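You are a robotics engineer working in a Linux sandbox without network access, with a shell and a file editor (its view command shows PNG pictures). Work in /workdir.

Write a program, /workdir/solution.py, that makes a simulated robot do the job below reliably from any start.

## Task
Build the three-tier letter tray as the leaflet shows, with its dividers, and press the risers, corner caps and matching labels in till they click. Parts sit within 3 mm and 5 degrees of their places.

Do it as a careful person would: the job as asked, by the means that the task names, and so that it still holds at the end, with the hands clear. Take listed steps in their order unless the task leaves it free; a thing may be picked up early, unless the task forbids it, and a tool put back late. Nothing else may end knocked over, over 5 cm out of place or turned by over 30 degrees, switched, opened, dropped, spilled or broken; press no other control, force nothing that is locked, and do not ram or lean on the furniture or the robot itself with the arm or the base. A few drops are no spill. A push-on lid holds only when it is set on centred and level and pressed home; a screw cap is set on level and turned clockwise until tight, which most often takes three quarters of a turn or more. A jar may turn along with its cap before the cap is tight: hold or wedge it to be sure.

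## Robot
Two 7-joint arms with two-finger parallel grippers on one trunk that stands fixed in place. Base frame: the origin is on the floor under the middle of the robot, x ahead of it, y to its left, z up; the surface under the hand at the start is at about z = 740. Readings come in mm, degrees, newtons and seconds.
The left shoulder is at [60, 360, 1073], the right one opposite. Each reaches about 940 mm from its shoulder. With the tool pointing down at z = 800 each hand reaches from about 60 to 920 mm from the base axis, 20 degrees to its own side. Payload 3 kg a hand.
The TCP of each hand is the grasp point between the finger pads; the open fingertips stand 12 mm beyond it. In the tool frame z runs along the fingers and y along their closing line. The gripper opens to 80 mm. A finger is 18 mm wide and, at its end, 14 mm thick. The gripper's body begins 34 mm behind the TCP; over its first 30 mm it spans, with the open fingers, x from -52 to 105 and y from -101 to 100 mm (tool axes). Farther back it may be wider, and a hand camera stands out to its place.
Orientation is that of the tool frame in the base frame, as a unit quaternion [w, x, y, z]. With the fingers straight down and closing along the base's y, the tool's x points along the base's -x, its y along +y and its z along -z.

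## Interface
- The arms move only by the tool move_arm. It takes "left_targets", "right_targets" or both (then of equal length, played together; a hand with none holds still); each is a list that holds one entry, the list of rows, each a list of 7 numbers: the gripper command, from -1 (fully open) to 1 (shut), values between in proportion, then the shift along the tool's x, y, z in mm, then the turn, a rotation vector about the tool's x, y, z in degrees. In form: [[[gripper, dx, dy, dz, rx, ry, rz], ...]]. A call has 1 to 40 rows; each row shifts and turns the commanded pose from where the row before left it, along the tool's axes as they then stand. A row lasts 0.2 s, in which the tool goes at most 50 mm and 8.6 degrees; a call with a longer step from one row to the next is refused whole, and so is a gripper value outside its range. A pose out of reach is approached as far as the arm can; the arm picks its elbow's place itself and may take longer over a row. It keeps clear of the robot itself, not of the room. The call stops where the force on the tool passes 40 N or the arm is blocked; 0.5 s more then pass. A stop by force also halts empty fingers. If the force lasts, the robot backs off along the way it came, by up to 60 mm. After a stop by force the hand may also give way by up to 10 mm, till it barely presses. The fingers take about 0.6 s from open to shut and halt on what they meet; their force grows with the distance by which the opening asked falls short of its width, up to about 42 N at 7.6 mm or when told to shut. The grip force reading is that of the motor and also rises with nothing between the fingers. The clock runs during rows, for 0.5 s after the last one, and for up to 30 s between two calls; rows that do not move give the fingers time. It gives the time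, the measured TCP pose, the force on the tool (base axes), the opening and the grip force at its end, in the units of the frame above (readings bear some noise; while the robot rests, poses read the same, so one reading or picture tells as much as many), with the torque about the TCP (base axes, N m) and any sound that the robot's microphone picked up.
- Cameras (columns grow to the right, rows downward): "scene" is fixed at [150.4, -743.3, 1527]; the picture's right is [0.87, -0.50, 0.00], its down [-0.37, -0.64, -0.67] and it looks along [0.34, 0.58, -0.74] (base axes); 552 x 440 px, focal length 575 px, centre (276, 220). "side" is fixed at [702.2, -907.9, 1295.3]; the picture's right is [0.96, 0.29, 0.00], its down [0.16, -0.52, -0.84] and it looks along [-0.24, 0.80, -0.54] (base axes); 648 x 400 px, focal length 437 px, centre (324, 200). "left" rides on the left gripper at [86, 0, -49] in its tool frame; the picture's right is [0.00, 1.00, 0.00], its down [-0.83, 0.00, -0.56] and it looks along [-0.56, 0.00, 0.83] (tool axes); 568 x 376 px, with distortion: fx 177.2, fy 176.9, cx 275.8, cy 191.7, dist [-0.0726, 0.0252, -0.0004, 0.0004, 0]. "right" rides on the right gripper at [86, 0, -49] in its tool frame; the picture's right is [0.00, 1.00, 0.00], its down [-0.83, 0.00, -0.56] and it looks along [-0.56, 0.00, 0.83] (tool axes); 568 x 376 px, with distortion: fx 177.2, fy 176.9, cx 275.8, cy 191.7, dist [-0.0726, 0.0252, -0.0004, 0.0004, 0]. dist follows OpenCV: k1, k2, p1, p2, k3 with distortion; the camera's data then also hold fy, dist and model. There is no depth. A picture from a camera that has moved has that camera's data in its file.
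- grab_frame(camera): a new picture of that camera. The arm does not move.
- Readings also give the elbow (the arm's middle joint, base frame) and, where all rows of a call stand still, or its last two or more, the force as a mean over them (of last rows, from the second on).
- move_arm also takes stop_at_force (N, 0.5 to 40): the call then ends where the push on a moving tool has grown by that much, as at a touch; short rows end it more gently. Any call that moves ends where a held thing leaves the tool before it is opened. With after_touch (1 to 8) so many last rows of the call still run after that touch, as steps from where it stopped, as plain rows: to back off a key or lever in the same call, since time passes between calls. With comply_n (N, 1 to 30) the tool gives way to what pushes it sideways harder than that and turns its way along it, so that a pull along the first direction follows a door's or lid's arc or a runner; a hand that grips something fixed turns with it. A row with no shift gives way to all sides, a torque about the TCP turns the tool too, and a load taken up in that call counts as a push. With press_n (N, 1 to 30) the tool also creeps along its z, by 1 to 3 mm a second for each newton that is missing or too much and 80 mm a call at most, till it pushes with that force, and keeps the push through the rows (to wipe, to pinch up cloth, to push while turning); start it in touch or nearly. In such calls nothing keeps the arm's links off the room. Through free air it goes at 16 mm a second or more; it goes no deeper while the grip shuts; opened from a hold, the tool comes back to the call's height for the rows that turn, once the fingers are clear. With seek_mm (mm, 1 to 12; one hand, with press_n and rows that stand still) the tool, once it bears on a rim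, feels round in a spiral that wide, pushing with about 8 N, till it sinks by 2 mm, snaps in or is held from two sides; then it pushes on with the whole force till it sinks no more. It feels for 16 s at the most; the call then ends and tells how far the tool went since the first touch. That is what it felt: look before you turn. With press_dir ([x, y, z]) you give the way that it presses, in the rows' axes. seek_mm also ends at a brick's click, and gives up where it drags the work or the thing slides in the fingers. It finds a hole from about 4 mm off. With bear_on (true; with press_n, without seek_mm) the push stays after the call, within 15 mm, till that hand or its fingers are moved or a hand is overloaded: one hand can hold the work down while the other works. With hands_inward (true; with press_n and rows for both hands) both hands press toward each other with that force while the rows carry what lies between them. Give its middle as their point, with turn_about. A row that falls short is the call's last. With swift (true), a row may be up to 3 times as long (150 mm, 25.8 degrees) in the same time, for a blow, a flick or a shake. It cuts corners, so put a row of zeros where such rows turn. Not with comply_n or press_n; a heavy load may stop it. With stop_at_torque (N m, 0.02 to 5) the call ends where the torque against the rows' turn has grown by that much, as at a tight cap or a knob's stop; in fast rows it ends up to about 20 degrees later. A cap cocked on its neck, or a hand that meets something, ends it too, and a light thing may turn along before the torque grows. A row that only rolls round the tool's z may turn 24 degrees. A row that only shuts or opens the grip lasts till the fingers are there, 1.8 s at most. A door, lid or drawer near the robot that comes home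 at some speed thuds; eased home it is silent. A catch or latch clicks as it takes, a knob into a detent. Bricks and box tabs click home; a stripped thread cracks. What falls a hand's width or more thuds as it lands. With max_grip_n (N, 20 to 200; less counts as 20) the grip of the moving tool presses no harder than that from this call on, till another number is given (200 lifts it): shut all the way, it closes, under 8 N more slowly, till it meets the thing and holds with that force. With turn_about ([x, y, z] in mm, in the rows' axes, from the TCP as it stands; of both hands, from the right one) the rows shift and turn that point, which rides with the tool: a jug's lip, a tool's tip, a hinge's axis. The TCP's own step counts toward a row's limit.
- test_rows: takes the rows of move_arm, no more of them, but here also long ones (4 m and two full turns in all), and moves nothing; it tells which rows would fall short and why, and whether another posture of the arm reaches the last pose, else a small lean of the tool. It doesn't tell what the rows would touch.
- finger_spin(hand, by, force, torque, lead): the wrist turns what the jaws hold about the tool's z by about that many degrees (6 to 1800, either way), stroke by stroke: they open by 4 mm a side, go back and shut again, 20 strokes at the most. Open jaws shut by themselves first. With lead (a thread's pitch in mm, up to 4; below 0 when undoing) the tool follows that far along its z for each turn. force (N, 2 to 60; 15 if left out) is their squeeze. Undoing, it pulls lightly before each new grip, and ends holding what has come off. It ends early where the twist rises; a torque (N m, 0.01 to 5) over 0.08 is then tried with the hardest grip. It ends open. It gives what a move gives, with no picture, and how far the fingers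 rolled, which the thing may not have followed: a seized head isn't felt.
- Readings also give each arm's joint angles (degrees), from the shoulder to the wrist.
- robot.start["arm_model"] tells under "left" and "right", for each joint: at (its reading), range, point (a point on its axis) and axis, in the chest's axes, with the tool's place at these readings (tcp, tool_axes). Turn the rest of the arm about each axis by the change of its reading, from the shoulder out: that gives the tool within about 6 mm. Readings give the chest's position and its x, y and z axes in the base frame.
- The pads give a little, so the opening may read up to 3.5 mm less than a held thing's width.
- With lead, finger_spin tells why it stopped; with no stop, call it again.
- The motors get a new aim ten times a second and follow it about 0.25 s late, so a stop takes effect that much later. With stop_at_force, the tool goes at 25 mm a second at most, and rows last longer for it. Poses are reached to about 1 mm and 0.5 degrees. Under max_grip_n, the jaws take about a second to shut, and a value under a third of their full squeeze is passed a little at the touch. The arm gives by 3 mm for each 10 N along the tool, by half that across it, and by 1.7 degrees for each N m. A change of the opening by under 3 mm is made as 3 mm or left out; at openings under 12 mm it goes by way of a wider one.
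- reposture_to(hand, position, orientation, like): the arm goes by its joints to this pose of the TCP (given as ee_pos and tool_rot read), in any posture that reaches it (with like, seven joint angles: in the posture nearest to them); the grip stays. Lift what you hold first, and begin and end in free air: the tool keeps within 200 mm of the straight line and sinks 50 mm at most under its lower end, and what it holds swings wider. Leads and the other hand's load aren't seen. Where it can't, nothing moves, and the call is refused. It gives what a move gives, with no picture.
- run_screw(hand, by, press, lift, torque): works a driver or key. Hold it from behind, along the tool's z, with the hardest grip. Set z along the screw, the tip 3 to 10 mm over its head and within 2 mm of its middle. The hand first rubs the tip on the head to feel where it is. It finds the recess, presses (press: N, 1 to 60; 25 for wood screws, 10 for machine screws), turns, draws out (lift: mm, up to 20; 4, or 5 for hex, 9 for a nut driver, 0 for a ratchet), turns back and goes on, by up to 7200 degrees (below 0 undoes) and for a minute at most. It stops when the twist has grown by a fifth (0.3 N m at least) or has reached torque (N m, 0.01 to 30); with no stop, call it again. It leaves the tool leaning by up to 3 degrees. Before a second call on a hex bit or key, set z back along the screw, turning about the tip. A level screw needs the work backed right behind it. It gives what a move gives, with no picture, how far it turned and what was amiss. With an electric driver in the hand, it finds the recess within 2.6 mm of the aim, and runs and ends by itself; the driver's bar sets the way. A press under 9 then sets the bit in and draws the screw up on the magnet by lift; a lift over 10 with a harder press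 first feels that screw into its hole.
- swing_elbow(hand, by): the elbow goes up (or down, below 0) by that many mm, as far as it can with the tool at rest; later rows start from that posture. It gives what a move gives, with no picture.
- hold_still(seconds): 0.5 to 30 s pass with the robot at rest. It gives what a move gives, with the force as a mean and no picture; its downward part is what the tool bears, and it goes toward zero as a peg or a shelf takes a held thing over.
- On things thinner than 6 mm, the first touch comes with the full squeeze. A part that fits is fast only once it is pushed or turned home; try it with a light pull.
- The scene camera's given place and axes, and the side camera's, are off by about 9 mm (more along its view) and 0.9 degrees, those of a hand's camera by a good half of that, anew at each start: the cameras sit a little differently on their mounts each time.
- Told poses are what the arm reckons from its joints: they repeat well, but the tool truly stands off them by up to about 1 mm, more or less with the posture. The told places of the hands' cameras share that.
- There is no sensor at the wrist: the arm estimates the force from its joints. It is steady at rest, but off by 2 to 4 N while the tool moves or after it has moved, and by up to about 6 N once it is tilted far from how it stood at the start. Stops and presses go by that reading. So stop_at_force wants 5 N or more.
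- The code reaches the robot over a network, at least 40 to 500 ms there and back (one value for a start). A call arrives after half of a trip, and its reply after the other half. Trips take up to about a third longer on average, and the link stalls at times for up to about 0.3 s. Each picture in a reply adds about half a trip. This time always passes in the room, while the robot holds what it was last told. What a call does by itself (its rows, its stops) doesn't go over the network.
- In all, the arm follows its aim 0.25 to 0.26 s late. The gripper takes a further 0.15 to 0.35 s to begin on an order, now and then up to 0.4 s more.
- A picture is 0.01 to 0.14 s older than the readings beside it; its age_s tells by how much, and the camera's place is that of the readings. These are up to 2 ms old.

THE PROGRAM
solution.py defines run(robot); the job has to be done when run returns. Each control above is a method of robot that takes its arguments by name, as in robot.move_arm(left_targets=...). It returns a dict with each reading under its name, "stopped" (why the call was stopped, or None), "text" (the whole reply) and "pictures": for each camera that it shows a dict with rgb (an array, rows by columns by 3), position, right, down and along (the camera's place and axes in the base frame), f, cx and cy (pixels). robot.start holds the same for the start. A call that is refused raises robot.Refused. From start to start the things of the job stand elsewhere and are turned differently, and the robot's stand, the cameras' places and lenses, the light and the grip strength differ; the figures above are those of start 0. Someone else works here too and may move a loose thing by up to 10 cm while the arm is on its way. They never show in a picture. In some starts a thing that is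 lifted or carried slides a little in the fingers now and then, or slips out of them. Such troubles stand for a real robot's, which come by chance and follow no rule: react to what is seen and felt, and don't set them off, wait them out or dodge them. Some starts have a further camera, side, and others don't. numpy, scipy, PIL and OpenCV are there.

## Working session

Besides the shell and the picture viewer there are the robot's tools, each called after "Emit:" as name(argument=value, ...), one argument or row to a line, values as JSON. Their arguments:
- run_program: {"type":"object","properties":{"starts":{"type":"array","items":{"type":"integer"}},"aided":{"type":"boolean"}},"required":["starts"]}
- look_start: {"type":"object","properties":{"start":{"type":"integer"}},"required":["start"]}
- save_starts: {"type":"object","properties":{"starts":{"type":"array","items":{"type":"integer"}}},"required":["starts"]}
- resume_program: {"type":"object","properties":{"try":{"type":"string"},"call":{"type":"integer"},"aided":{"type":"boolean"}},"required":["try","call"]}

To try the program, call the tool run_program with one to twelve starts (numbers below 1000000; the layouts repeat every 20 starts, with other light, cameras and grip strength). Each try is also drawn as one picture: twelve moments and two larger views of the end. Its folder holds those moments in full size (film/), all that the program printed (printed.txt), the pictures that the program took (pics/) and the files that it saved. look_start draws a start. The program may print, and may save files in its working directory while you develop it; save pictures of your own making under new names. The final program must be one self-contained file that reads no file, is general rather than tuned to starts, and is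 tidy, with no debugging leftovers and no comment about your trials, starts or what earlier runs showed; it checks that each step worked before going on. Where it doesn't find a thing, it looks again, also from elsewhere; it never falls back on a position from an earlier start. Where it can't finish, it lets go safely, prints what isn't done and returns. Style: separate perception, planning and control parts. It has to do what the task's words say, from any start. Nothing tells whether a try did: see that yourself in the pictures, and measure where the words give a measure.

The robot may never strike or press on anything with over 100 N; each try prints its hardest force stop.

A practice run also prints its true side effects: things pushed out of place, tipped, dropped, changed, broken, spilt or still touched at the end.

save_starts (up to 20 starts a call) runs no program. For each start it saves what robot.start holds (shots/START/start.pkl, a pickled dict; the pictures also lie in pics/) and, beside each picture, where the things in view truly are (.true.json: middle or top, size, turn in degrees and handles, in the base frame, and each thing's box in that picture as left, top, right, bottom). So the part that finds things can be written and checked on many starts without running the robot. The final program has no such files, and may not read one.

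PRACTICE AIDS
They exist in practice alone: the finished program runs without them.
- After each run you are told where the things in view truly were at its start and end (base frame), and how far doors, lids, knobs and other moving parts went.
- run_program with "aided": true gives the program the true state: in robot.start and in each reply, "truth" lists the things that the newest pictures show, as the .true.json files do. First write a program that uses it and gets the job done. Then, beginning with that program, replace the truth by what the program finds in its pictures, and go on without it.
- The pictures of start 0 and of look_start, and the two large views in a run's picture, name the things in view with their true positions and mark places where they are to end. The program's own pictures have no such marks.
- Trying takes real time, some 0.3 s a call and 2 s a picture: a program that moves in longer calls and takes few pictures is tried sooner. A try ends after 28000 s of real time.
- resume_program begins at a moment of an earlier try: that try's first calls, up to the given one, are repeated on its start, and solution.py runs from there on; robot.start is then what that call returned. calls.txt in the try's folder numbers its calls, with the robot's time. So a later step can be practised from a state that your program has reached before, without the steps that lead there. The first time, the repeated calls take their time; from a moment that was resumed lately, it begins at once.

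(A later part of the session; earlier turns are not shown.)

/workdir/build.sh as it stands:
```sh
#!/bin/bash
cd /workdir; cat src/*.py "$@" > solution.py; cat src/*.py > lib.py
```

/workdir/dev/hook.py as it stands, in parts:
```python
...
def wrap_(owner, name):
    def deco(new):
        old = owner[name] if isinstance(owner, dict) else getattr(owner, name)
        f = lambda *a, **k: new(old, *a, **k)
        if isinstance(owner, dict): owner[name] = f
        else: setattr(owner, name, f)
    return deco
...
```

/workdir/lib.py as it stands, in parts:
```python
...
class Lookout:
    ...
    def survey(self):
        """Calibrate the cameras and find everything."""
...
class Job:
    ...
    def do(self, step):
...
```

```bash
cd /workdir && cat resume.sh; ls dev; ls runs/025_start201/state* | tail -2; ls runs/025_start205/state* | tail -2; ls runs/025_start204/state02[3-5]*
```

```text
#!/bin/bash
# usage: resume.sh runs/NNN_startS CALL [extra files] : builds solution.py that continues from the saved state
cd /workdir; f=$1/state$(printf %04d $2).pkl; shift; shift
python - "$f" <<'PY' > /tmp/resume_part.py
import sys,base64
print("\nimport base64\n_STATE = pickle.loads(base64.b64decode('%s'))"%base64.b64encode(open(sys.argv[1],'rb').read()).decode())
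print("_init3 = Job.__init__\ndef _init4(self, robot):\n    robot.start.setdefault('pictures', {})\n    for s in SIDES: robot.start['pictures'].setdefault(s, {'position': np.zeros(3)})\n    _init3(self, robot); load_state(self, _STATE)\nJob.__init__ = _init4\nLookout.survey = lambda self: None")
PY
./build.sh dev/hook.py /tmp/resume_part.py "$@"
drops.py
e1.py
e2.py
e3.py
e4.py
e5.py
e6.py
e7.py
e8.py
hook.py
lib0.py
lib1.py
offs.py
s1.py
s2.py
stats.py
runs/025_start201/state0482.pkl
runs/025_start201/state0501.pkl
runs/025_start205/state0398.pkl
runs/025_start205/state0412.pkl
runs/025_start204/state0230.pkl
runs/025_start204/state0244.pkl
```

```bash
cd /workdir && cat > dev/onestep.py <<'E'

@wrap_(Job, 'build')
def _(old, self):
    self.lookout.survey(); self.do(self.steps[0])
E
./resume.sh runs/025_start201 501 dev/onestep.py
```

```text
(no output)
```

Emit:
resume_program(
  try="025_start201",
  call=501,
  aided=true,
)

```text
start 201: the program ran to its end; ended at 1145 s after 40 calls; force stops 0; side effects: none; picture: runs/027_start201/film.png
truly, at the start (base frame, mm): teal letter tray middle [490.0, 20.0, 756.0], turned -90.0 degrees; orange letter tray middle [466.0, 447.0, 755.0], turned -110.0 degrees; cream letter tray middle [506.0, -344.0, 755.0], turned -84.0 degrees; tray divider middle [528.0, 227.0, 765.0], turned 0.0 degrees; tray divider middle [528.0, -187.0, 765.0], turned 0.0 degrees; aluminium riser middle [325.0, 173.0, 777.0], turned -90.0 degrees; aluminium riser middle [325.0, -133.0, 777.0], turned -90.0 degrees; aluminium riser middle [375.0, 173.0, 777.0], turned -90.0 degrees; aluminium riser middle [375.0, -133.0, 777.0], turned -90.0 degrees; teal label tab middle [322.0, 227.0, 760.0], turned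 0.0 degrees; aluminium riser middle [425.0, 173.0, 777.0], turned -90.0 degrees; aluminium riser middle [425.0, -133.0, 777.0], turned -90.0 degrees; aluminium riser middle [475.0, 173.0, 777.0], turned -90.0 degrees; aluminium riser middle [475.0, -133.0, 777.0], turned -90.0 degrees; orange label tab middle [322.0, -187.0, 760.0], turned 0.0 degrees; corner cap middle [445.0, 278.0, 749.0], turned 25.0 degrees
truly, at the end (base frame, mm): teal letter tray middle [489.0, 21.0, 756.0], turned -90.0 degrees; orange letter tray middle [489.0, 21.0, 829.0], turned -90.0 degrees; cream letter tray middle [489.0, 22.0, 901.0], turned -90.0 degrees; tray divider middle [528.0, 227.0, 765.0], turned 0.0 degrees; tray divider middle [528.0, -187.0, 765.0], turned 0.0 degrees; aluminium riser middle [593.0, 108.0, 795.0], turned -106.0 degrees; aluminium riser middle [593.0, 109.0, 867.0], turned 60.0 degrees; aluminium riser middle [397.0, 110.0, 795.0], turned -61.0 degrees; aluminium riser middle [592.0, -67.0, 867.0], turned -91.0 degrees; teal label tab middle [379.0, 22.0, 762.0], turned -90.0 degrees; aluminium riser middle [397.0, 110.0, 867.0], turned 164.0 degrees; aluminium riser middle [395.0, -66.0, 795.0], turned -121.0 degrees; aluminium riser middle [396.0, -66.0, 867.0], turned -31.0 degrees; aluminium riser middle [591.0, -68.0, 795.0], turned 43.0 degrees; orange label tab middle [379.0, 22.0, 834.0], turned -90.0 degrees; corner cap middle [445.0, 278.0, 749.0], turned 25.0 degrees
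```

```bash
cd /workdir && ls && cat build.sh && wc -l src/*.py
```

```text
P0.pkl
build.sh
capcases.pkl
dbg.py
dev
e1.py
e2.py
e3.py
e4.py
e5.py
e6.py
ed.py
eps.pkl
ev.py
fit0.py
geo.py
lg.py
lib.py
mont.py
pics
pk.py
resume.sh
runs
sh.py
shots
show.py
solution.py
src
src_v1
src_v2
src_v3
src_v4
src_v5
start0
sv
t1.py
t10.py
t11.py
t12.py
t13.py
t14.py
t15.py
t16.py
t17.py
t18.py
t19.py
t2.py
t20.py
t21.py
t22.py
t23.py
t24.py
t25.py
t26.py
t3.py
t30.py
t31.py
t32.py
t4.py
t40.py
t41.py
t42.py
t43.py
t44.py
t45.py
t46.py
t47.py
t48.pkl
t48.py
t49.py
t5.py
t50.py
t51.py
t52.py
t53.py
t54.py
t55.py
t56.py
t57.py
t58.py
t59.py
t6.py
t60.py
t61.py
t62.py
t63.py
t64.py
t65.py
t66.py
t67.py
t68.py
t69.py
t7.py
t70.py
t71.py
t72.py
t8.py
t9.py
top.py
v
#!/bin/bash
cd /workdir; cat src/*.py "$@" > solution.py; cat src/*.py > lib.py
    35 src/00_head.py
   420 src/10_geometry.py
   363 src/20_vision.py
   533 src/30_scene.py
   428 src/40_planning.py
   164 src/50_control.py
   183 src/55_lookout.py
   307 src/60_job.py
  2433 total
```

```bash
cd /workdir && cp -r src src_v6 && ./build.sh dev/hook.py && cat dev/hook.py && cat src/00_head.py src/10_geometry.py
```

```text
import pickle, time, sys, traceback, os
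np.set_printoptions(precision=2, suppress=True, linewidth=200)
JOB, CALLS, CUR = [], [0], {}
def dump_scene(scene):
    return [(t.name, t.pose, scene.things.index(t.parent) if t.parent in scene.things else None, t.row) for t in scene.things]
def say(*a): print(f'[{CALLS[0]}]', *a, file=open('log.txt', 'a'))
def wrap_(owner, name):
    def deco(new):
        old = owner[name] if isinstance(owner, dict) else getattr(owner, name)
        f = lambda *a, **k: new(old, *a, **k)
        if isinstance(owner, dict): owner[name] = f
        else: setattr(owner, name, f)
    return deco
G = globals()
@wrap_(Body, 'call')
def _(old, self, n, **k):
    CALLS[0] += 1; rep = old(self, n, **k)
    if 'left_ft_torque' in rep: CUR['rep'] = rep
    if 'truth' in rep: CUR['truth'] = rep['truth']
    if n == 'grab_frame':
        arm = self.arms[k['camera']]
        by = [f.name for f in traceback.extract_stack() if f.name not in ('<lambda>', '_')][-6:]
        pickle.dump(dict(pic=rep['pictures'][arm.side], open=arm.opening, mount=arm.mount, tool=arm.tool, side=arm.side, call=CALLS[0], scene=dump_scene(self.scene), truth=rep.get('truth'), by=by), open(f'v{CALLS[0]:04d}.pkl', 'wb'))
    elif n == 'test_rows':
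        if 'short' in rep['text']: say('  test', rep['text'][:200])
    else:
        print(CALLS[0], n, *[np.round(np.r_[rep[h + '_ee_pos'], rep[h + '_joint angles']]).astype(int).tolist() for h in SIDES if h + '_ee_pos' in rep], file=open('joints.txt', 'a'))
        extra = [l for l in rep['text'].split('\n') if l and not l.startswith(('stops so', 'left_', 'right_', 'time_s', 'chest', 'left joints', 'right joints', 'truth'))]
        if extra and not (k.get('stop_at_force') == 5.0 and len(extra) == 1 and 'stopped' in extra[0]): say('  #', str(extra)[:260])
    return rep
@wrap_(Job, '__init__')
def _(old, self, robot): JOB[:] = [self]; old(self, robot)
@wrap_(Trouble, '__init__')
def _(old, self, *a): say('TROUBLE', *a); old(self, *a)
@wrap_(Lost, '__init__')
def _(old, self, *a): say('TROUBLE LOST', *a); old(self, *a)
@wrap_(G, 'locate')
def _(old, *a, **k): CUR['fit'] = old(*a, **k); return CUR['fit']
@wrap_(G, 'refit')
def _(old, scene, thing, *a, **k):
    p = thing.pose; r = old(scene, thing, *a, **k); f = CUR['fit']; say('  refit', thing.name, difference(thing.pose, p), f'{f.score:.2f} {f.support:.0f}'); return r
@wrap_(G, 'fit_in_hand')
def _(old, part, *a): r = old(part, *a); CUR.setdefault('hand', []).append(r[0]); say('  inhand', part.name, difference(r[1], part.pose), f'{r[0].score:.2f} {r[0].support:.0f}') if len(a[2]) == 1 else 0; return r
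@wrap_(G, 'refit_held')
def _(old, scene, part, view):
    CUR['hand'] = []; p = part.local; r = old(scene, part, view); f = CUR['hand'][0]; say('  held', part.name, difference(part.local, p), f'{f.score:.2f} {f.support:.0f} {max(f.score for f in CUR["hand"]):.2f}', r); return r
@wrap_(G, 'fit_cap')
def _(old, *a): r = old(*a); say('  cap', round(r[0], 2), r[1][:3, 3], 'tilt', round(tilt_of(r[1])), 'yaw', round(yaw_of(r[1] @ pitched(-tilt_of(r[1]))))); return r
@wrap_(G, 'fit_fallen')
def _(old, scene, part, *a): r = old(scene, part, *a); say('  fallen', part.name, round(r[0], 2), apply(r[1], part.shape.middle), 'z', r[1][:3, 2], 'x', r[1][:3, 0]); return r
@wrap_(G, 'likely_places')
def _(old, scene, part, *a): r = old(scene, part, *a); say('  likely', [apply(w, part.shape.middle).round().tolist() for w in r[:4]]); return r
@wrap_(Job, 'pick')
def _(old, self, part, plan):
    p, g = part.pose, part.pose @ plan.hold.tool
    say('PICK', part.name, p[:3, 3].round(), plan.side, 'hd', round(heading(g)), 'lean', round(norm(lean(g))), 'w', plan.hold.width, 'cost', round(plan.cost, 1), 'HANDOVER' * bool(plan.second), 'cpu', round(time.process_time()))
    return old(self, part, plan)
@wrap_(Job, 'close_on')
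def _(old, self, arm, part, hold):
    e = untwist(inv(part.pose @ hold.tool) @ arm.tool)[:3]
    CUR['e'] = e; return old(self, arm, part, hold)
@wrap_(Arm, 'grip')
def _(old, self, w): old(self, w); say('  closed', self.opening, CUR.get('e')) if w == 0 else 0
@wrap_(Job, 'set_down')
def _(old, self, arm, part, goal): say('SETDOWN', part.name, goal[:3, 3].round()); return old(self, arm, part, goal)
@wrap_(Job, 'insert')
def _(old, self, arm, part, tray, seat):
    CUR.update(part=part, tray=tray, seat=seat)
    try: r = old(self, arm, part, tray, seat); say('DONE', part.name); return r
    finally: CUR.pop('part')
def yawoff(arm): return round((difference(CUR['part'].pose, CUR['tray'].pose @ CUR['seat'])[5] + 90) % 180 - 90, 2) if 'part' in CUR else 0
def off(arm):
    return pose(yaw=heading(arm.tool))[:3, :3].T @ (CUR['part'].pose[:3, 3] - (CUR['tray'].pose @ CUR['seat'])[:3, 3]) if 'part' in CUR else arm.tool[:3, 3]
@wrap_(Arm, 'touch')
def _(old, self, *a): b = off(self); q = CUR['rep'][self.side + '_ft_torque']; y = yawoff(self); r = old(self, *a); say('  touch', b, '->', off(self), 'lean', round(norm(lean(self.tool))), r, 'yaw', y, yawoff(self), 'T', (np.array(CUR['rep'][self.side + '_ft_torque']) - q) @ self.tool[:3, :3]); return r
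@wrap_(Arm, 'press')
def _(old, self, *a): old(self, *a); say('  press', a, self.clicked, off(self))
def save_state(job):
    T = job.scene.things
    st = dict(things=[(t.name, t.local, T.index(t.parent) if t.parent in T else None, t.row, t.fitted, t.sure) for t in T], bare=job.scene.bare, steps=len(job.steps),
              arms={s: (a.mount, 0, a.asked_opening) for s, a in job.body.arms.items()}, call=CALLS[0])
    pickle.dump(st, open(f'state{CALLS[0]:04d}.pkl', 'wb'))
def load_scene(scene, st):
    for n, local, par, row, fitted, sure in st['things']:
        t = scene.add(n, local); t.row, t.fitted, t.sure = row, fitted, sure
    for t, e in zip(scene.things, st['things']): t.parent = None if e[2] is None else scene.things[e[2]]
    scene.bare = st['bare']; return scene
def load_state(job, st):
    load_scene(job.scene, st); job.steps = STEPS[len(STEPS) - st['steps']:]
    for s, a in job.body.arms.items(): a.mount, _, a.asked_opening = st['arms'][s]
    CALLS[0] = st['call']
@wrap_(Lookout, 'catch_up')
def _(old, self, step): save_state(JOB[0]); return old(self, step)
@wrap_(G, 'sits_level')
def _(old, scene, tray, view):
    fit = Fit([(tray.shape, SELF)], tray.pose, [view], (2, 2, 4, 3, 3, 1), COARSE, scene.apart_from(tray)); c = [(*k, 30) for k in CORNERS]
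    say('  level', (apply(fit.pose, c) - apply(tray.pose, c))[:, 2], round(fit.score, 2)); return old(scene, tray, view)
@wrap_(G, 'find_loose_tray')
def _(old, scene, tray, views): r = old(scene, tray, views); say('  loose', tray.name, r, tray.middle, 'tilt', round(tilt_of(tray.pose)), 'yaw', round(yaw_of(tray.pose))); return r
@wrap_(Job, 'slide_stack')
def _(old, self, part): p = self.scene['teal tray'].middle; old(self, part); say('TROUBLE SLID', (self.scene['teal tray'].middle - p).round()[:2])

@wrap_(G, 'stands_at')
def _(old, *a): r = old(*a); say('  stands_at', a[2][:3, 3].round(), r) if len(a) > 4 and (a[4] == 0.33 or r and len(a[3]) > 1) else 0; return r

def print(*a, file=None, _p=print): _p(*a, file=file) if file or str(a[0]).startswith('Not fin') else None
"""Build the three-tier letter tray in the order of its leaflet.

Lengths are in mm, angles in degrees, forces in newtons. A pose is a 4x4 matrix.

  geometry    poses, and the shapes of the parts and of the hand
  perception  finds the parts in the hand cameras' pictures and fits their edges
  planning    chooses grasps and routes that keep the hand clear of everything
  control     moves the arms and feels for contact
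  job         the leaflet's steps, each checked before the next
"""
import collections
import contextlib
import copy
import functools
import itertools

import cv2
import numpy as np
from scipy.ndimage import maximum_filter
from scipy.optimize import minimize
from scipy.spatial import ConvexHull
from scipy.spatial.transform import Rotation


class Trouble(Exception):
    """A step did not go as it should have."""


class OutOfReach(Trouble):
    """An arm could not follow its rows."""


class Lost(Exception):
    """The job cannot go on."""


# ======================================================================== geometry

UP = np.array([0.0, 0.0, 1.0])
SELF = np.eye(4)
TABLE_Z = 740.0


def pose(xyz=(0, 0, 0), yaw=0.0):
    c, s = np.cos(np.radians(yaw)), np.sin(np.radians(yaw))
    return np.array([[c, -s, 0, xyz[0]], [s, c, 0, xyz[1]], [0, 0, 1, xyz[2]], [0, 0, 0, 1]])


def pitched(angle):
    return twist([0, 0, 0, 0, angle, 0])


def twist(vector):
    """The pose with this shift (first three) and rotation vector (last three)."""
    matrix = np.eye(4)
    matrix[:3, :3] = Rotation.from_rotvec(np.asarray(vector[3:6], float), degrees=True).as_matrix()
    matrix[:3, 3] = vector[:3]
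    return matrix


def untwist(matrix):
    return np.r_[matrix[:3, 3], Rotation.from_matrix(matrix[:3, :3]).as_rotvec(degrees=True)]


def inv(matrix):
    result = np.eye(4)
    result[:3, :3] = matrix[:3, :3].T
    result[:3, 3] = -matrix[:3, :3].T @ matrix[:3, 3]
    return result


def apply(matrix, points):
    return np.asarray(points, float) @ matrix[:3, :3].T + matrix[:3, 3]


def shifted(matrix, offset):
    return pose(offset) @ matrix


def raised(matrix, height):
    return shifted(matrix, height * UP)


def nudged(matrix, vector):
    """Shift a pose and turn it about its own origin, both in the outer axes."""
    result = matrix.copy()
    result[:3, :3] = twist(vector)[:3, :3] @ matrix[:3, :3]
    result[:3, 3] += vector[:3]
    return result


def difference(a, b):
    """The vector that nudges pose b onto pose a."""
    turn = Rotation.from_matrix(a[:3, :3] @ b[:3, :3].T).as_rotvec(degrees=True)
    return np.r_[a[:3, 3] - b[:3, 3], turn]


def wrap(angle):
    return (angle + 180.0) % 360.0 - 180.0


def yaw_of(matrix):
    return np.degrees(np.arctan2(matrix[1, 0], matrix[0, 0]))


def at_height(matrix, z):
    return raised(matrix, z - matrix[2, 3])


def tilt_of(matrix):
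    return np.degrees(np.arccos(np.clip(matrix[2, 2], -1, 1)))


def levelled(matrix, z):
    return pose((*matrix[:2, 3], z), yaw_of(matrix))


def tool_pose(xyz, yaw=0.0, pitch=0.0):
    """A tool that points down. At yaw 0 its camera is on the robot's side; pitch raises the camera."""
    return pose(xyz, yaw) @ pitched(pitch + 180)


def heading(tool):
    """The yaw that a tool would have if it were tipped straight down."""
    return np.degrees(np.arctan2(-tool[1, 0] - tool[0, 1], tool[1, 1] - tool[0, 0]))


def lean(tool):
    """The rotation vector by which a tool is tipped from pointing straight down."""
    axis = np.array([tool[1, 2], -tool[0, 2], 0.0])
    return axis / (norm(axis) + 1e-9) * np.degrees(np.arctan2(norm(axis), -tool[2, 2]))


def norm(vectors):
    return np.linalg.norm(vectors, axis=-1)


class Edges:
    """Sample points on edges, with their tangents.

    dark points to the side known to be darker (or is zero), twin leads to a close parallel
    edge (or is zero), and weight says how far the edge is to be trusted.
    """

    FIELDS = ("point", "tangent", "dark", "twin", "weight")

    def __init__(self, point, tangent, dark=(0, 0, 0), twin=(0, 0, 0), weight=1.0):
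        self.point = np.asarray(point, float).reshape(-1, 3)
        self.tangent, self.dark, self.twin = (
            np.broadcast_to(np.asarray(v, float), self.point.shape) for v in (tangent, dark, twin))
        self.weight = np.broadcast_to(np.asarray(weight, float), len(self.point))

    @staticmethod
    def join(parts):
        return Edges(*(np.concatenate([getattr(p, name) for p in parts]) for name in Edges.FIELDS))

    @staticmethod
    def line(a, b, step=1.5, **kind):
        a, b = np.array(a, float), np.array(b, float)
        count = max(2, int(norm(b - a) / step))
        return Edges(a + (b - a) * ((np.arange(count) + 0.5) / count)[:, None], (b - a) / count, **kind)

    @staticmethod
    def ring(centre, radius, span=(0, 360), hole=False, step=1.0, **kind):
        arc = np.radians(span[1] - span[0])
        count = max(2, int(np.ceil(arc * radius / step)))
        angle = np.radians(span[0]) + arc * (np.arange(count) + 0.5) / count
        out = np.c_[np.cos(angle), np.sin(angle), np.zeros(count)]
        return Edges(np.array(centre) + radius * out, np.cross(UP, out) * arc * radius / count,
                     dark=-out * hole, **kind)

    def moved(self, matrix):
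        turn = matrix[:3, :3].T
        return Edges(apply(matrix, self.point), self.tangent @ turn, self.dark @ turn,
                     self.twin @ turn, self.weight)

    def only(self, keep):
        return Edges(*(getattr(self, name)[keep] for name in Edges.FIELDS))


class Shape:
    """A rigid thing made of boxes and upright cones, with the edges that show in a picture."""

    def __init__(self, boxes=(), cones=(), edges=()):
        self.boxes = np.sort(np.array(boxes, float).reshape(-1, 3, 2), axis=2)   # per axis: from, to
        self.cones = np.array(cones, float).reshape(-1, 6)                        # x, y, z0, z1, r0, r1
        self.edges = Edges.join(edges) if edges else None
        self.wires, self.skin = self._surface()
        self.hull = self.wires[ConvexHull(self.wires).vertices]
        self.low, self.high = self.hull.min(0), self.hull.max(0)
        self.middle = (self.low + self.high) / 2

    def _surface(self, step=5.0):
        """Points along the creases and round sides, and points spread over the whole surface."""
        wires, faces = [], []
        for box in self.boxes:
            axes = [np.linspace(lo, hi, 2 + int((hi - lo) / step)) for lo, hi in box]
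            grid = np.stack(np.meshgrid(*axes, indexing="ij"), -1).reshape(-1, 3)
            on_face = (grid[:, :, None] == box).any(2)
            on_grid = (np.round(grid / step) % 3 == 0).any(1)
            wires.append(grid[on_face.sum(1) >= 2])
            faces.append(grid[(on_face.sum(1) == 1) & on_grid])
        for x, y, z0, z1, r0, r1 in self.cones:
            for share in np.linspace(0, 1, 2 + int((z1 - z0) / step)):
                radius = r0 + share * (r1 - r0)
                wires.append(Edges.ring((x, y, z0 + share * (z1 - z0)), radius, step=min(step, radius)).point)
        return np.vstack(wires), np.vstack(wires + faces)

    def edges_from(self, eye):
        return self.edges

    def hides(self, eye, points, margin):
        """Which points this shape, grown by margin, hides from the eye."""
        way = points - eye
        hidden = np.zeros(len(points), bool)
        with np.errstate(all="ignore"):
            for box in self.boxes:
                t0, t1 = (box[:, 0] - margin - eye) / way, (box[:, 1] + margin - eye) / way
                enter, leave = np.minimum(t0, t1).max(1), np.maximum(t0, t1).min(1)
                hidden |= (enter < leave) & (enter < 1) & (leave > 0)
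            for x, y, z0, z1, r0, r1 in self.cones:
                offset, radius = eye[:2] - (x, y), min(r0, r1) + margin
                a, b = (way[:, :2] ** 2).sum(1), way[:, :2] @ offset
                root = np.sqrt(b * b - a * (offset @ offset - radius ** 2))
                t0, t1 = (z0 - margin - eye[2]) / way[:, 2], (z1 + margin - eye[2]) / way[:, 2]
                enter = np.maximum((-b - root) / a, np.minimum(t0, t1))
                leave = np.minimum((-b + root) / a, np.maximum(t0, t1))
                hidden |= (enter < leave) & (enter < 1) & (leave > 0)
        return hidden

    def distance(self, points):
        """How far the nearest of the points is from this shape; below zero if it is inside."""
        gaps = [np.maximum(self.boxes[:, :, :1] - points.T, points.T - self.boxes[:, :, 1:])]
        for x, y, z0, z1, r0, r1 in self.cones:
            across = np.hypot(points[:, 0] - x, points[:, 1] - y) - max(r0, r1)
            gaps.append([[across, z0 - points[:, 2], points[:, 2] - z1]])
        gaps = np.concatenate(gaps)
        return (np.sqrt((np.maximum(gaps, 0) ** 2).sum(1)) + np.minimum(gaps.max(1), 0)).min(initial=np.inf)


class Turned(Shape):
    """A part that is round about its z axis. Its profile lists (z, radius) from the bottom up."""

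    def __init__(self, *profile):
        super().__init__(cones=[(0, 0, z0, z1, r0, r1) for (z0, r0), (z1, r1) in zip(profile, profile[1:]) if z1 > z0])
        self.profile = np.array([(profile[0][0], 0), *profile, (profile[-1][0], 0)], float)

    def edges_from(self, eye):
        """Its outline as seen from this point, and its sharp rims."""
        (z, r), (dz, dr) = self.profile.T, np.diff(self.profile, axis=0).T
        toward = np.degrees(np.arctan2(eye[1], eye[0]))
        limit = (dz * r[:-1] + dr * (eye[2] - z[:-1])) / (dz * norm(eye[:2]) + 1e-9)
        facing = np.degrees(np.arccos(np.clip(limit, -1, 1)))        # how far round each face is seen
        bends = np.diff(np.degrees(np.arctan2(dz, dr)))
        parts = []
        for k, side in itertools.product(range(len(dz)), (-1, 1)):
            if 0 < facing[k] < 180:
                out = pose(yaw=toward + side * facing[k])[:3, 0]
                parts.append(Edges.line(r[k] * out + z[k] * UP, r[k + 1] * out + z[k + 1] * UP, 1.0, weight=0.7))
            if k and bends[k - 1] > 0:
                least, most = sorted(facing[k - 1:k + 1])
                span = toward + side * np.array([least * (bends[k - 1] < 60), most])
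                if abs(span[1] - span[0]) > 3:
                    parts.append(Edges.ring(z[k] * UP, r[k], sorted(span), step=0.7))
        return Edges.join(parts)


def outline(xs, ys, z, inside_dark=False, trim=1.0, step=1.5, **kind):
    """The four edges of a level rectangle."""
    edges = []
    for sign, x, y in zip((1, -1), xs, ys):
        edges.append(Edges.line((x, ys[0] + trim, z), (x, ys[1] - trim, z), min(step, 1.0),
                                dark=(sign * inside_dark, 0, 0), **kind))
        edges.append(Edges.line((xs[0] + trim, y, z), (xs[1] - trim, y, z), step,
                                dark=(0, sign * inside_dark, 0), **kind))
    return edges


def strip(a, b, across, **kind):
    """Both edges of a narrow face whose middle runs from a to b."""
    half = np.array(across, float) / 2
    return [Edges.line(a + s * half, b + s * half, twin=-2 * s * half, **kind) for s in (-1, 1)]


# A tray's origin is under the middle of its floor, and its label pocket is at -y.
TRAY_HEIGHT, TRAY_FLOOR, TEAL_FEET = 30.0, 2.5, 2.0
WALL_X, WALL_Y, WALL = 79.6, 109.3, 2.7
CORNERS = [(-88.0, -98.0), (88.0, -98.0), (-88.0, 98.0), (88.0, 98.0)]
POCKET_Y, POCKET_TOP, POCKET_FLOOR = -115.6, 13.8, 6.0
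SLOT_YS, SLOT_FLOOR, RIB_TOP = (-30.1, 39.9), 3.8, 27.0
RISER_PIN, RISER_BODY, RISER_TOP = 8.0, 42.0, 53.8
CAP_PIN, CAP_HEAD = 7.5, 11.5
LABEL_SIZE, DIVIDER_SIZE = (48.0, 5.0, 28.0), (155.0, 3.0, 38.0)
RACK_SIZE, RACK_ROW, RACK_DEPTH = (330.0, 90.0, 14.0), 27.0, 8.0
RACK_HOLES, RACK_LABELS, RACK_DIVIDER = (-125.0, -75.0, -25.0, 25.0, 75.0, 125.0), (-128.0, -49.0), 78.0
LEAFLET_SIZE, LEAFLET_LEAN = (425.0, 300.0), 30.0


def tray_shape(ribbed=False):
    top, half = TRAY_HEIGHT, WALL / 2
    width, length = WALL_X + half, WALL_Y + half
    boxes = [[(-width, width), (-length, length), (0, TRAY_FLOOR)],
             [(-width, width), (WALL_Y - half, length), (0, top)],
             [(-width, width), (-length - 1, half - WALL_Y), (0, POCKET_TOP)],
             [(-29, 29), (-122, -length), (0, POCKET_TOP)]]
    edges = outline((-24.4, 24.4), (POCKET_Y - 2.8, POCKET_Y + 2.8), POCKET_TOP, inside_dark=True)
    edges += strip((-76, WALL_Y, top), (76, WALL_Y, top), (0, WALL, 0), step=4, weight=0.4)
    edges.append(Edges.line((-26, -121.1, POCKET_TOP), (26, -121.1, POCKET_TOP), 3, weight=0.4))
    for s in (-1, 1):
        edges += strip((s * 31, -WALL_Y, POCKET_TOP), (s * 76, -WALL_Y, POCKET_TOP), (0, WALL, 0), step=4, weight=0.4)
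        boxes.append([(s * (WALL_X - half), s * width), (-length, length), (0, top)])
        edges += strip((s * WALL_X, -88, top), (s * WALL_X, 88, top), (WALL, 0, 0), step=4, weight=0.4)
        for y, side in itertools.product(SLOT_YS * ribbed, (-1, 1)):
            boxes.append([(s * 72.3, s * WALL_X), (y + side * 2.1, y + side * 4.65), (0, RIB_TOP)])
            edges += strip((s * 73, y + side * 3.4, RIB_TOP), (s * 77.5, y + side * 3.4, RIB_TOP), (0, 2.5, 0), step=0.5)
    for x, y in CORNERS:
        outward = 0 if x > 0 else 180
        edges.append(Edges.ring((x, y, top), 4.05, hole=True, step=0.8))
        edges.append(Edges.ring((x, y, top), 9.0, (outward - 120, outward + 120)))
    return Shape(boxes, [(x, y, 0, top, 9, 9) for x, y in CORNERS], edges)


def with_underside(tray):
    """A tray with those edges as well that show when it lies on its side."""
    x, y = WALL_X + WALL / 2, WALL_Y + WALL / 2
    edges = outline((-x, x), (-y, y), 0, step=4) + outline((WALL - x, x - WALL), (WALL - y, y - WALL), TRAY_FLOOR, step=8, weight=0.5)
    for corner in CORNERS:
        edges.append(Edges.ring((*corner, 0), 9.0, np.array([-120, 120]) + 180 * (corner[0] < 0), step=2))
        edges.append(Edges.line((np.sign(corner[0]) * x, np.sign(corner[1]) * y, 1), (np.sign(corner[0]) * x, np.sign(corner[1]) * y, 29), 3))
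    return Shape(tray.boxes, tray.cones, [tray.edges, *edges])


def plate_shape(size, panel=()):
    """A label or divider standing on its lower edge, with its length along x. panel is drawn on both faces."""
    x, y, top = size[0] / 2, size[1] / 2, size[2]
    edges = [edge.moved(twist([0, s * y, 0, 90, 0, 0])) for edge in panel for s in (-1, 1)]
    for z in (0, top):
        edges += strip((1 - x, 0, z), (x - 1, 0, z), (0, 2 * y, 0))
        edges += [Edges.line((s * x, 0.5 - y, z), (s * x, y - 0.5, z), step=0.5) for s in (-1, 1)]
    for s in (-1, 1):
        edges += strip((s * x, 0, 1), (s * x, 0, top - 1), (0, 2 * y, 0), step=1.0)
    return Shape([[(-x, x), (-y, y), (0, top)]], edges=edges)


def rack_shape():
    """The dark block that the small parts stand in; its origin is in the middle of its top."""
    x, y = RACK_SIZE[0] / 2, RACK_SIZE[1] / 2
    edges = outline((-x, x), (-y, y), 0, step=3) + outline((-x, x), (-y, y), -RACK_SIZE[2], True, step=3, weight=0.5)
    return Shape([[(-x, x), (-y, y), (-RACK_SIZE[2], 0)]], edges=edges)


def leaflet_shape():
    """The board on its stand, with z up the board from the middle of its lower edge and x into it."""
    y, top = LEAFLET_SIZE[0] / 2, LEAFLET_SIZE[1]
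    edges = [Edges.line((0, -y, 1), (0, y, 1), 5, dark=(0, 0, -1))]
    edges += [Edges.line((0, s * y, 0), (0, s * y, top), 5, dark=(0, s, 0)) for s in (-1, 1)]
    return Shape([[(0, 40), (-y, y), (0, top)]], edges=edges)


# The hand, in the tool's frame.
PAD_X, PAD_TOP, PAD_TIP, PAD_THICKNESS, FINGER_TIP = 9.64, -4.5, 9.7, 9.2, 12.0
PINCH = pose((0, 0, 4))         # what a part turns about between the pads
PALM = Shape([[(-24, 24), (-101, 101), (-112, -34)]])
HAND = Shape([PALM.boxes[0], [(-52, -24), (-17, 17), (-81, -42)], [(66, 113), (-22, 22), (-85, -36)],
              [(24, 75), (-6, 6), (-98, -64)], [(0, 68), (0, 90), (-160, -110)]], [(0, 0, -300, -108, 46, 46)])
WRIST = Shape([[(-46, 140), (-60, 50), (-295, -155)], [(55, 121), (0, 132), (-262, -153)],     # x is toward the shoulder
               [(33, 143), (0, 132), (-250, -166)]])


@functools.lru_cache(maxsize=None)
def fingers(opening):
    """Both fingers at this opening. Their edges are those of the pads."""
    boxes, edges = [], []
    for s in (-1, 1):
        for x, (y0, y1), zs in ((9.6, (0, 14.5), (-6, FINGER_TIP)), (10, (8, 20), (-13, -6)),
                                (11, (12, 26), (-22, -13)), (12, (10, 26.5), (-34, -22))):
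            boxes.append([(-x, x), (s * (opening / 2 + y0), s * (opening / 2 + y1)), zs])
        inner, outer = s * (opening / 2 + 1.5), s * (opening / 2 + PAD_THICKNESS)
        edges += [Edges.line((PAD_X, inner, PAD_TIP), (PAD_X, outer - s, PAD_TIP), 0.7, dark=(0, 0, -1)),
                  Edges.line((-PAD_X, inner, PAD_TOP), (-PAD_X, outer - s, PAD_TOP), 0.7, dark=(1, 0, 0)),
                  Edges.line((PAD_X, outer, PAD_TOP + 1), (PAD_X, outer, PAD_TIP - 1), 1.0, dark=(0, -s, 0)),
                  Edges.line((PAD_X - 2, outer, PAD_TOP), (1 - PAD_X, outer, PAD_TOP), 1.5, dark=(0, -s, 0))]
    return Shape(boxes, edges=edges)


TRAY, RIBBED_TRAY = tray_shape(), tray_shape(ribbed=True)
TOPPLED_TRAY = with_underside(TRAY)
RACK, LEAFLET = rack_shape(), leaflet_shape()
TABLE_EDGE = Shape([[(0, 2), (-600, 600), (-4, -2)]], edges=[Edges.line((0, -600, 0), (0, 600, 0))])
HOLE = Shape(cones=[(0, 0, -RACK_DEPTH, -1, 4, 4)], edges=[Edges.ring((0, 0, 0), 4.1, hole=True, step=0.8)])
# A riser's or a cap's origin is in the middle of the shoulder over its lower pin.
RISER = Turned((-RISER_PIN, 2.8), (2 - RISER_PIN, 3.9), (0, 3.9), (0, 7), (RISER_BODY, 7), (RISER_BODY, 3.7),
               (RISER_TOP - 5, 3.7), (RISER_TOP, 1.5))
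CAP = Turned((-CAP_PIN, 2.7), (1.5 - CAP_PIN, 3.55), (0, 3.55), (0, 9), (CAP_HEAD - 2.5, 9), (CAP_HEAD - 0.7, 8.3),
             (CAP_HEAD, 6.5))
CAP_RESTS = (0, 50, 90, 180)            # its tilt on its pin, on pin and rim, on its side, on its head
LABEL = plate_shape(LABEL_SIZE, outline((-20.3, 20.3), (10.5, 24.9), 0, weight=0.4))
DIVIDER = plate_shape(DIVIDER_SIZE)
TRAYS = (TRAY, RIBBED_TRAY)


def lowest(shape, where):
    return apply(where, shape.hull)[:, 2].min()


def end_for_end(shape, where):
    """The pose of a riser, label or divider that fills the same space the other way up."""
    return where @ twist([0, 0, RISER_BODY if shape is RISER else shape.high[2], 0, 180, 0])


def mismatch(shape, a, b):
    """How far a shape at one pose stands out from the same shape at another."""
    offsets = np.abs(apply(inv(b) @ a, shape.hull) - shape.middle) - (shape.high - shape.middle)
    return norm(np.maximum(offsets, 0)).max()


def resting(shape, turned, xy, floor):
    """The pose of a shape that is turned like this, has its middle over xy and touches the height floor."""
    where = shifted(turned, (*(xy - apply(turned, shape.middle)[:2]), 0))
    return raised(where, floor - lowest(shape, where))


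class Thing:
    """Something on the table. Its pose is kept relative to whatever it stands in or is held by."""

    def __init__(self, name, shape, local, parent=None):
        self.name, self.shape, self.local, self.parent = name, shape, local, parent
        self.fitted = False             # it is in its place in the letter tray
        self.sure = True                # it has not moved since it was last seen
        self.handled = False            # a hand has set it down, so it is known which way round it lies
        self.row = None                 # of a rack: the y of its holes

    @property
    def pose(self):
        return self.local if self.parent is None else self.parent.pose @ self.local

    @pose.setter
    def pose(self, value):
        self.local = value if self.parent is None else inv(self.parent.pose) @ value

    @property
    def middle(self):
        return apply(self.pose, self.shape.middle)

    @property
    def root(self):
        return self.parent.root if isinstance(self.parent, Thing) else self

    def attach(self, parent, local=None):
        world = self.pose
        self.parent = parent
        if local is None:
            self.pose = world
        else:
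            self.local = local
```

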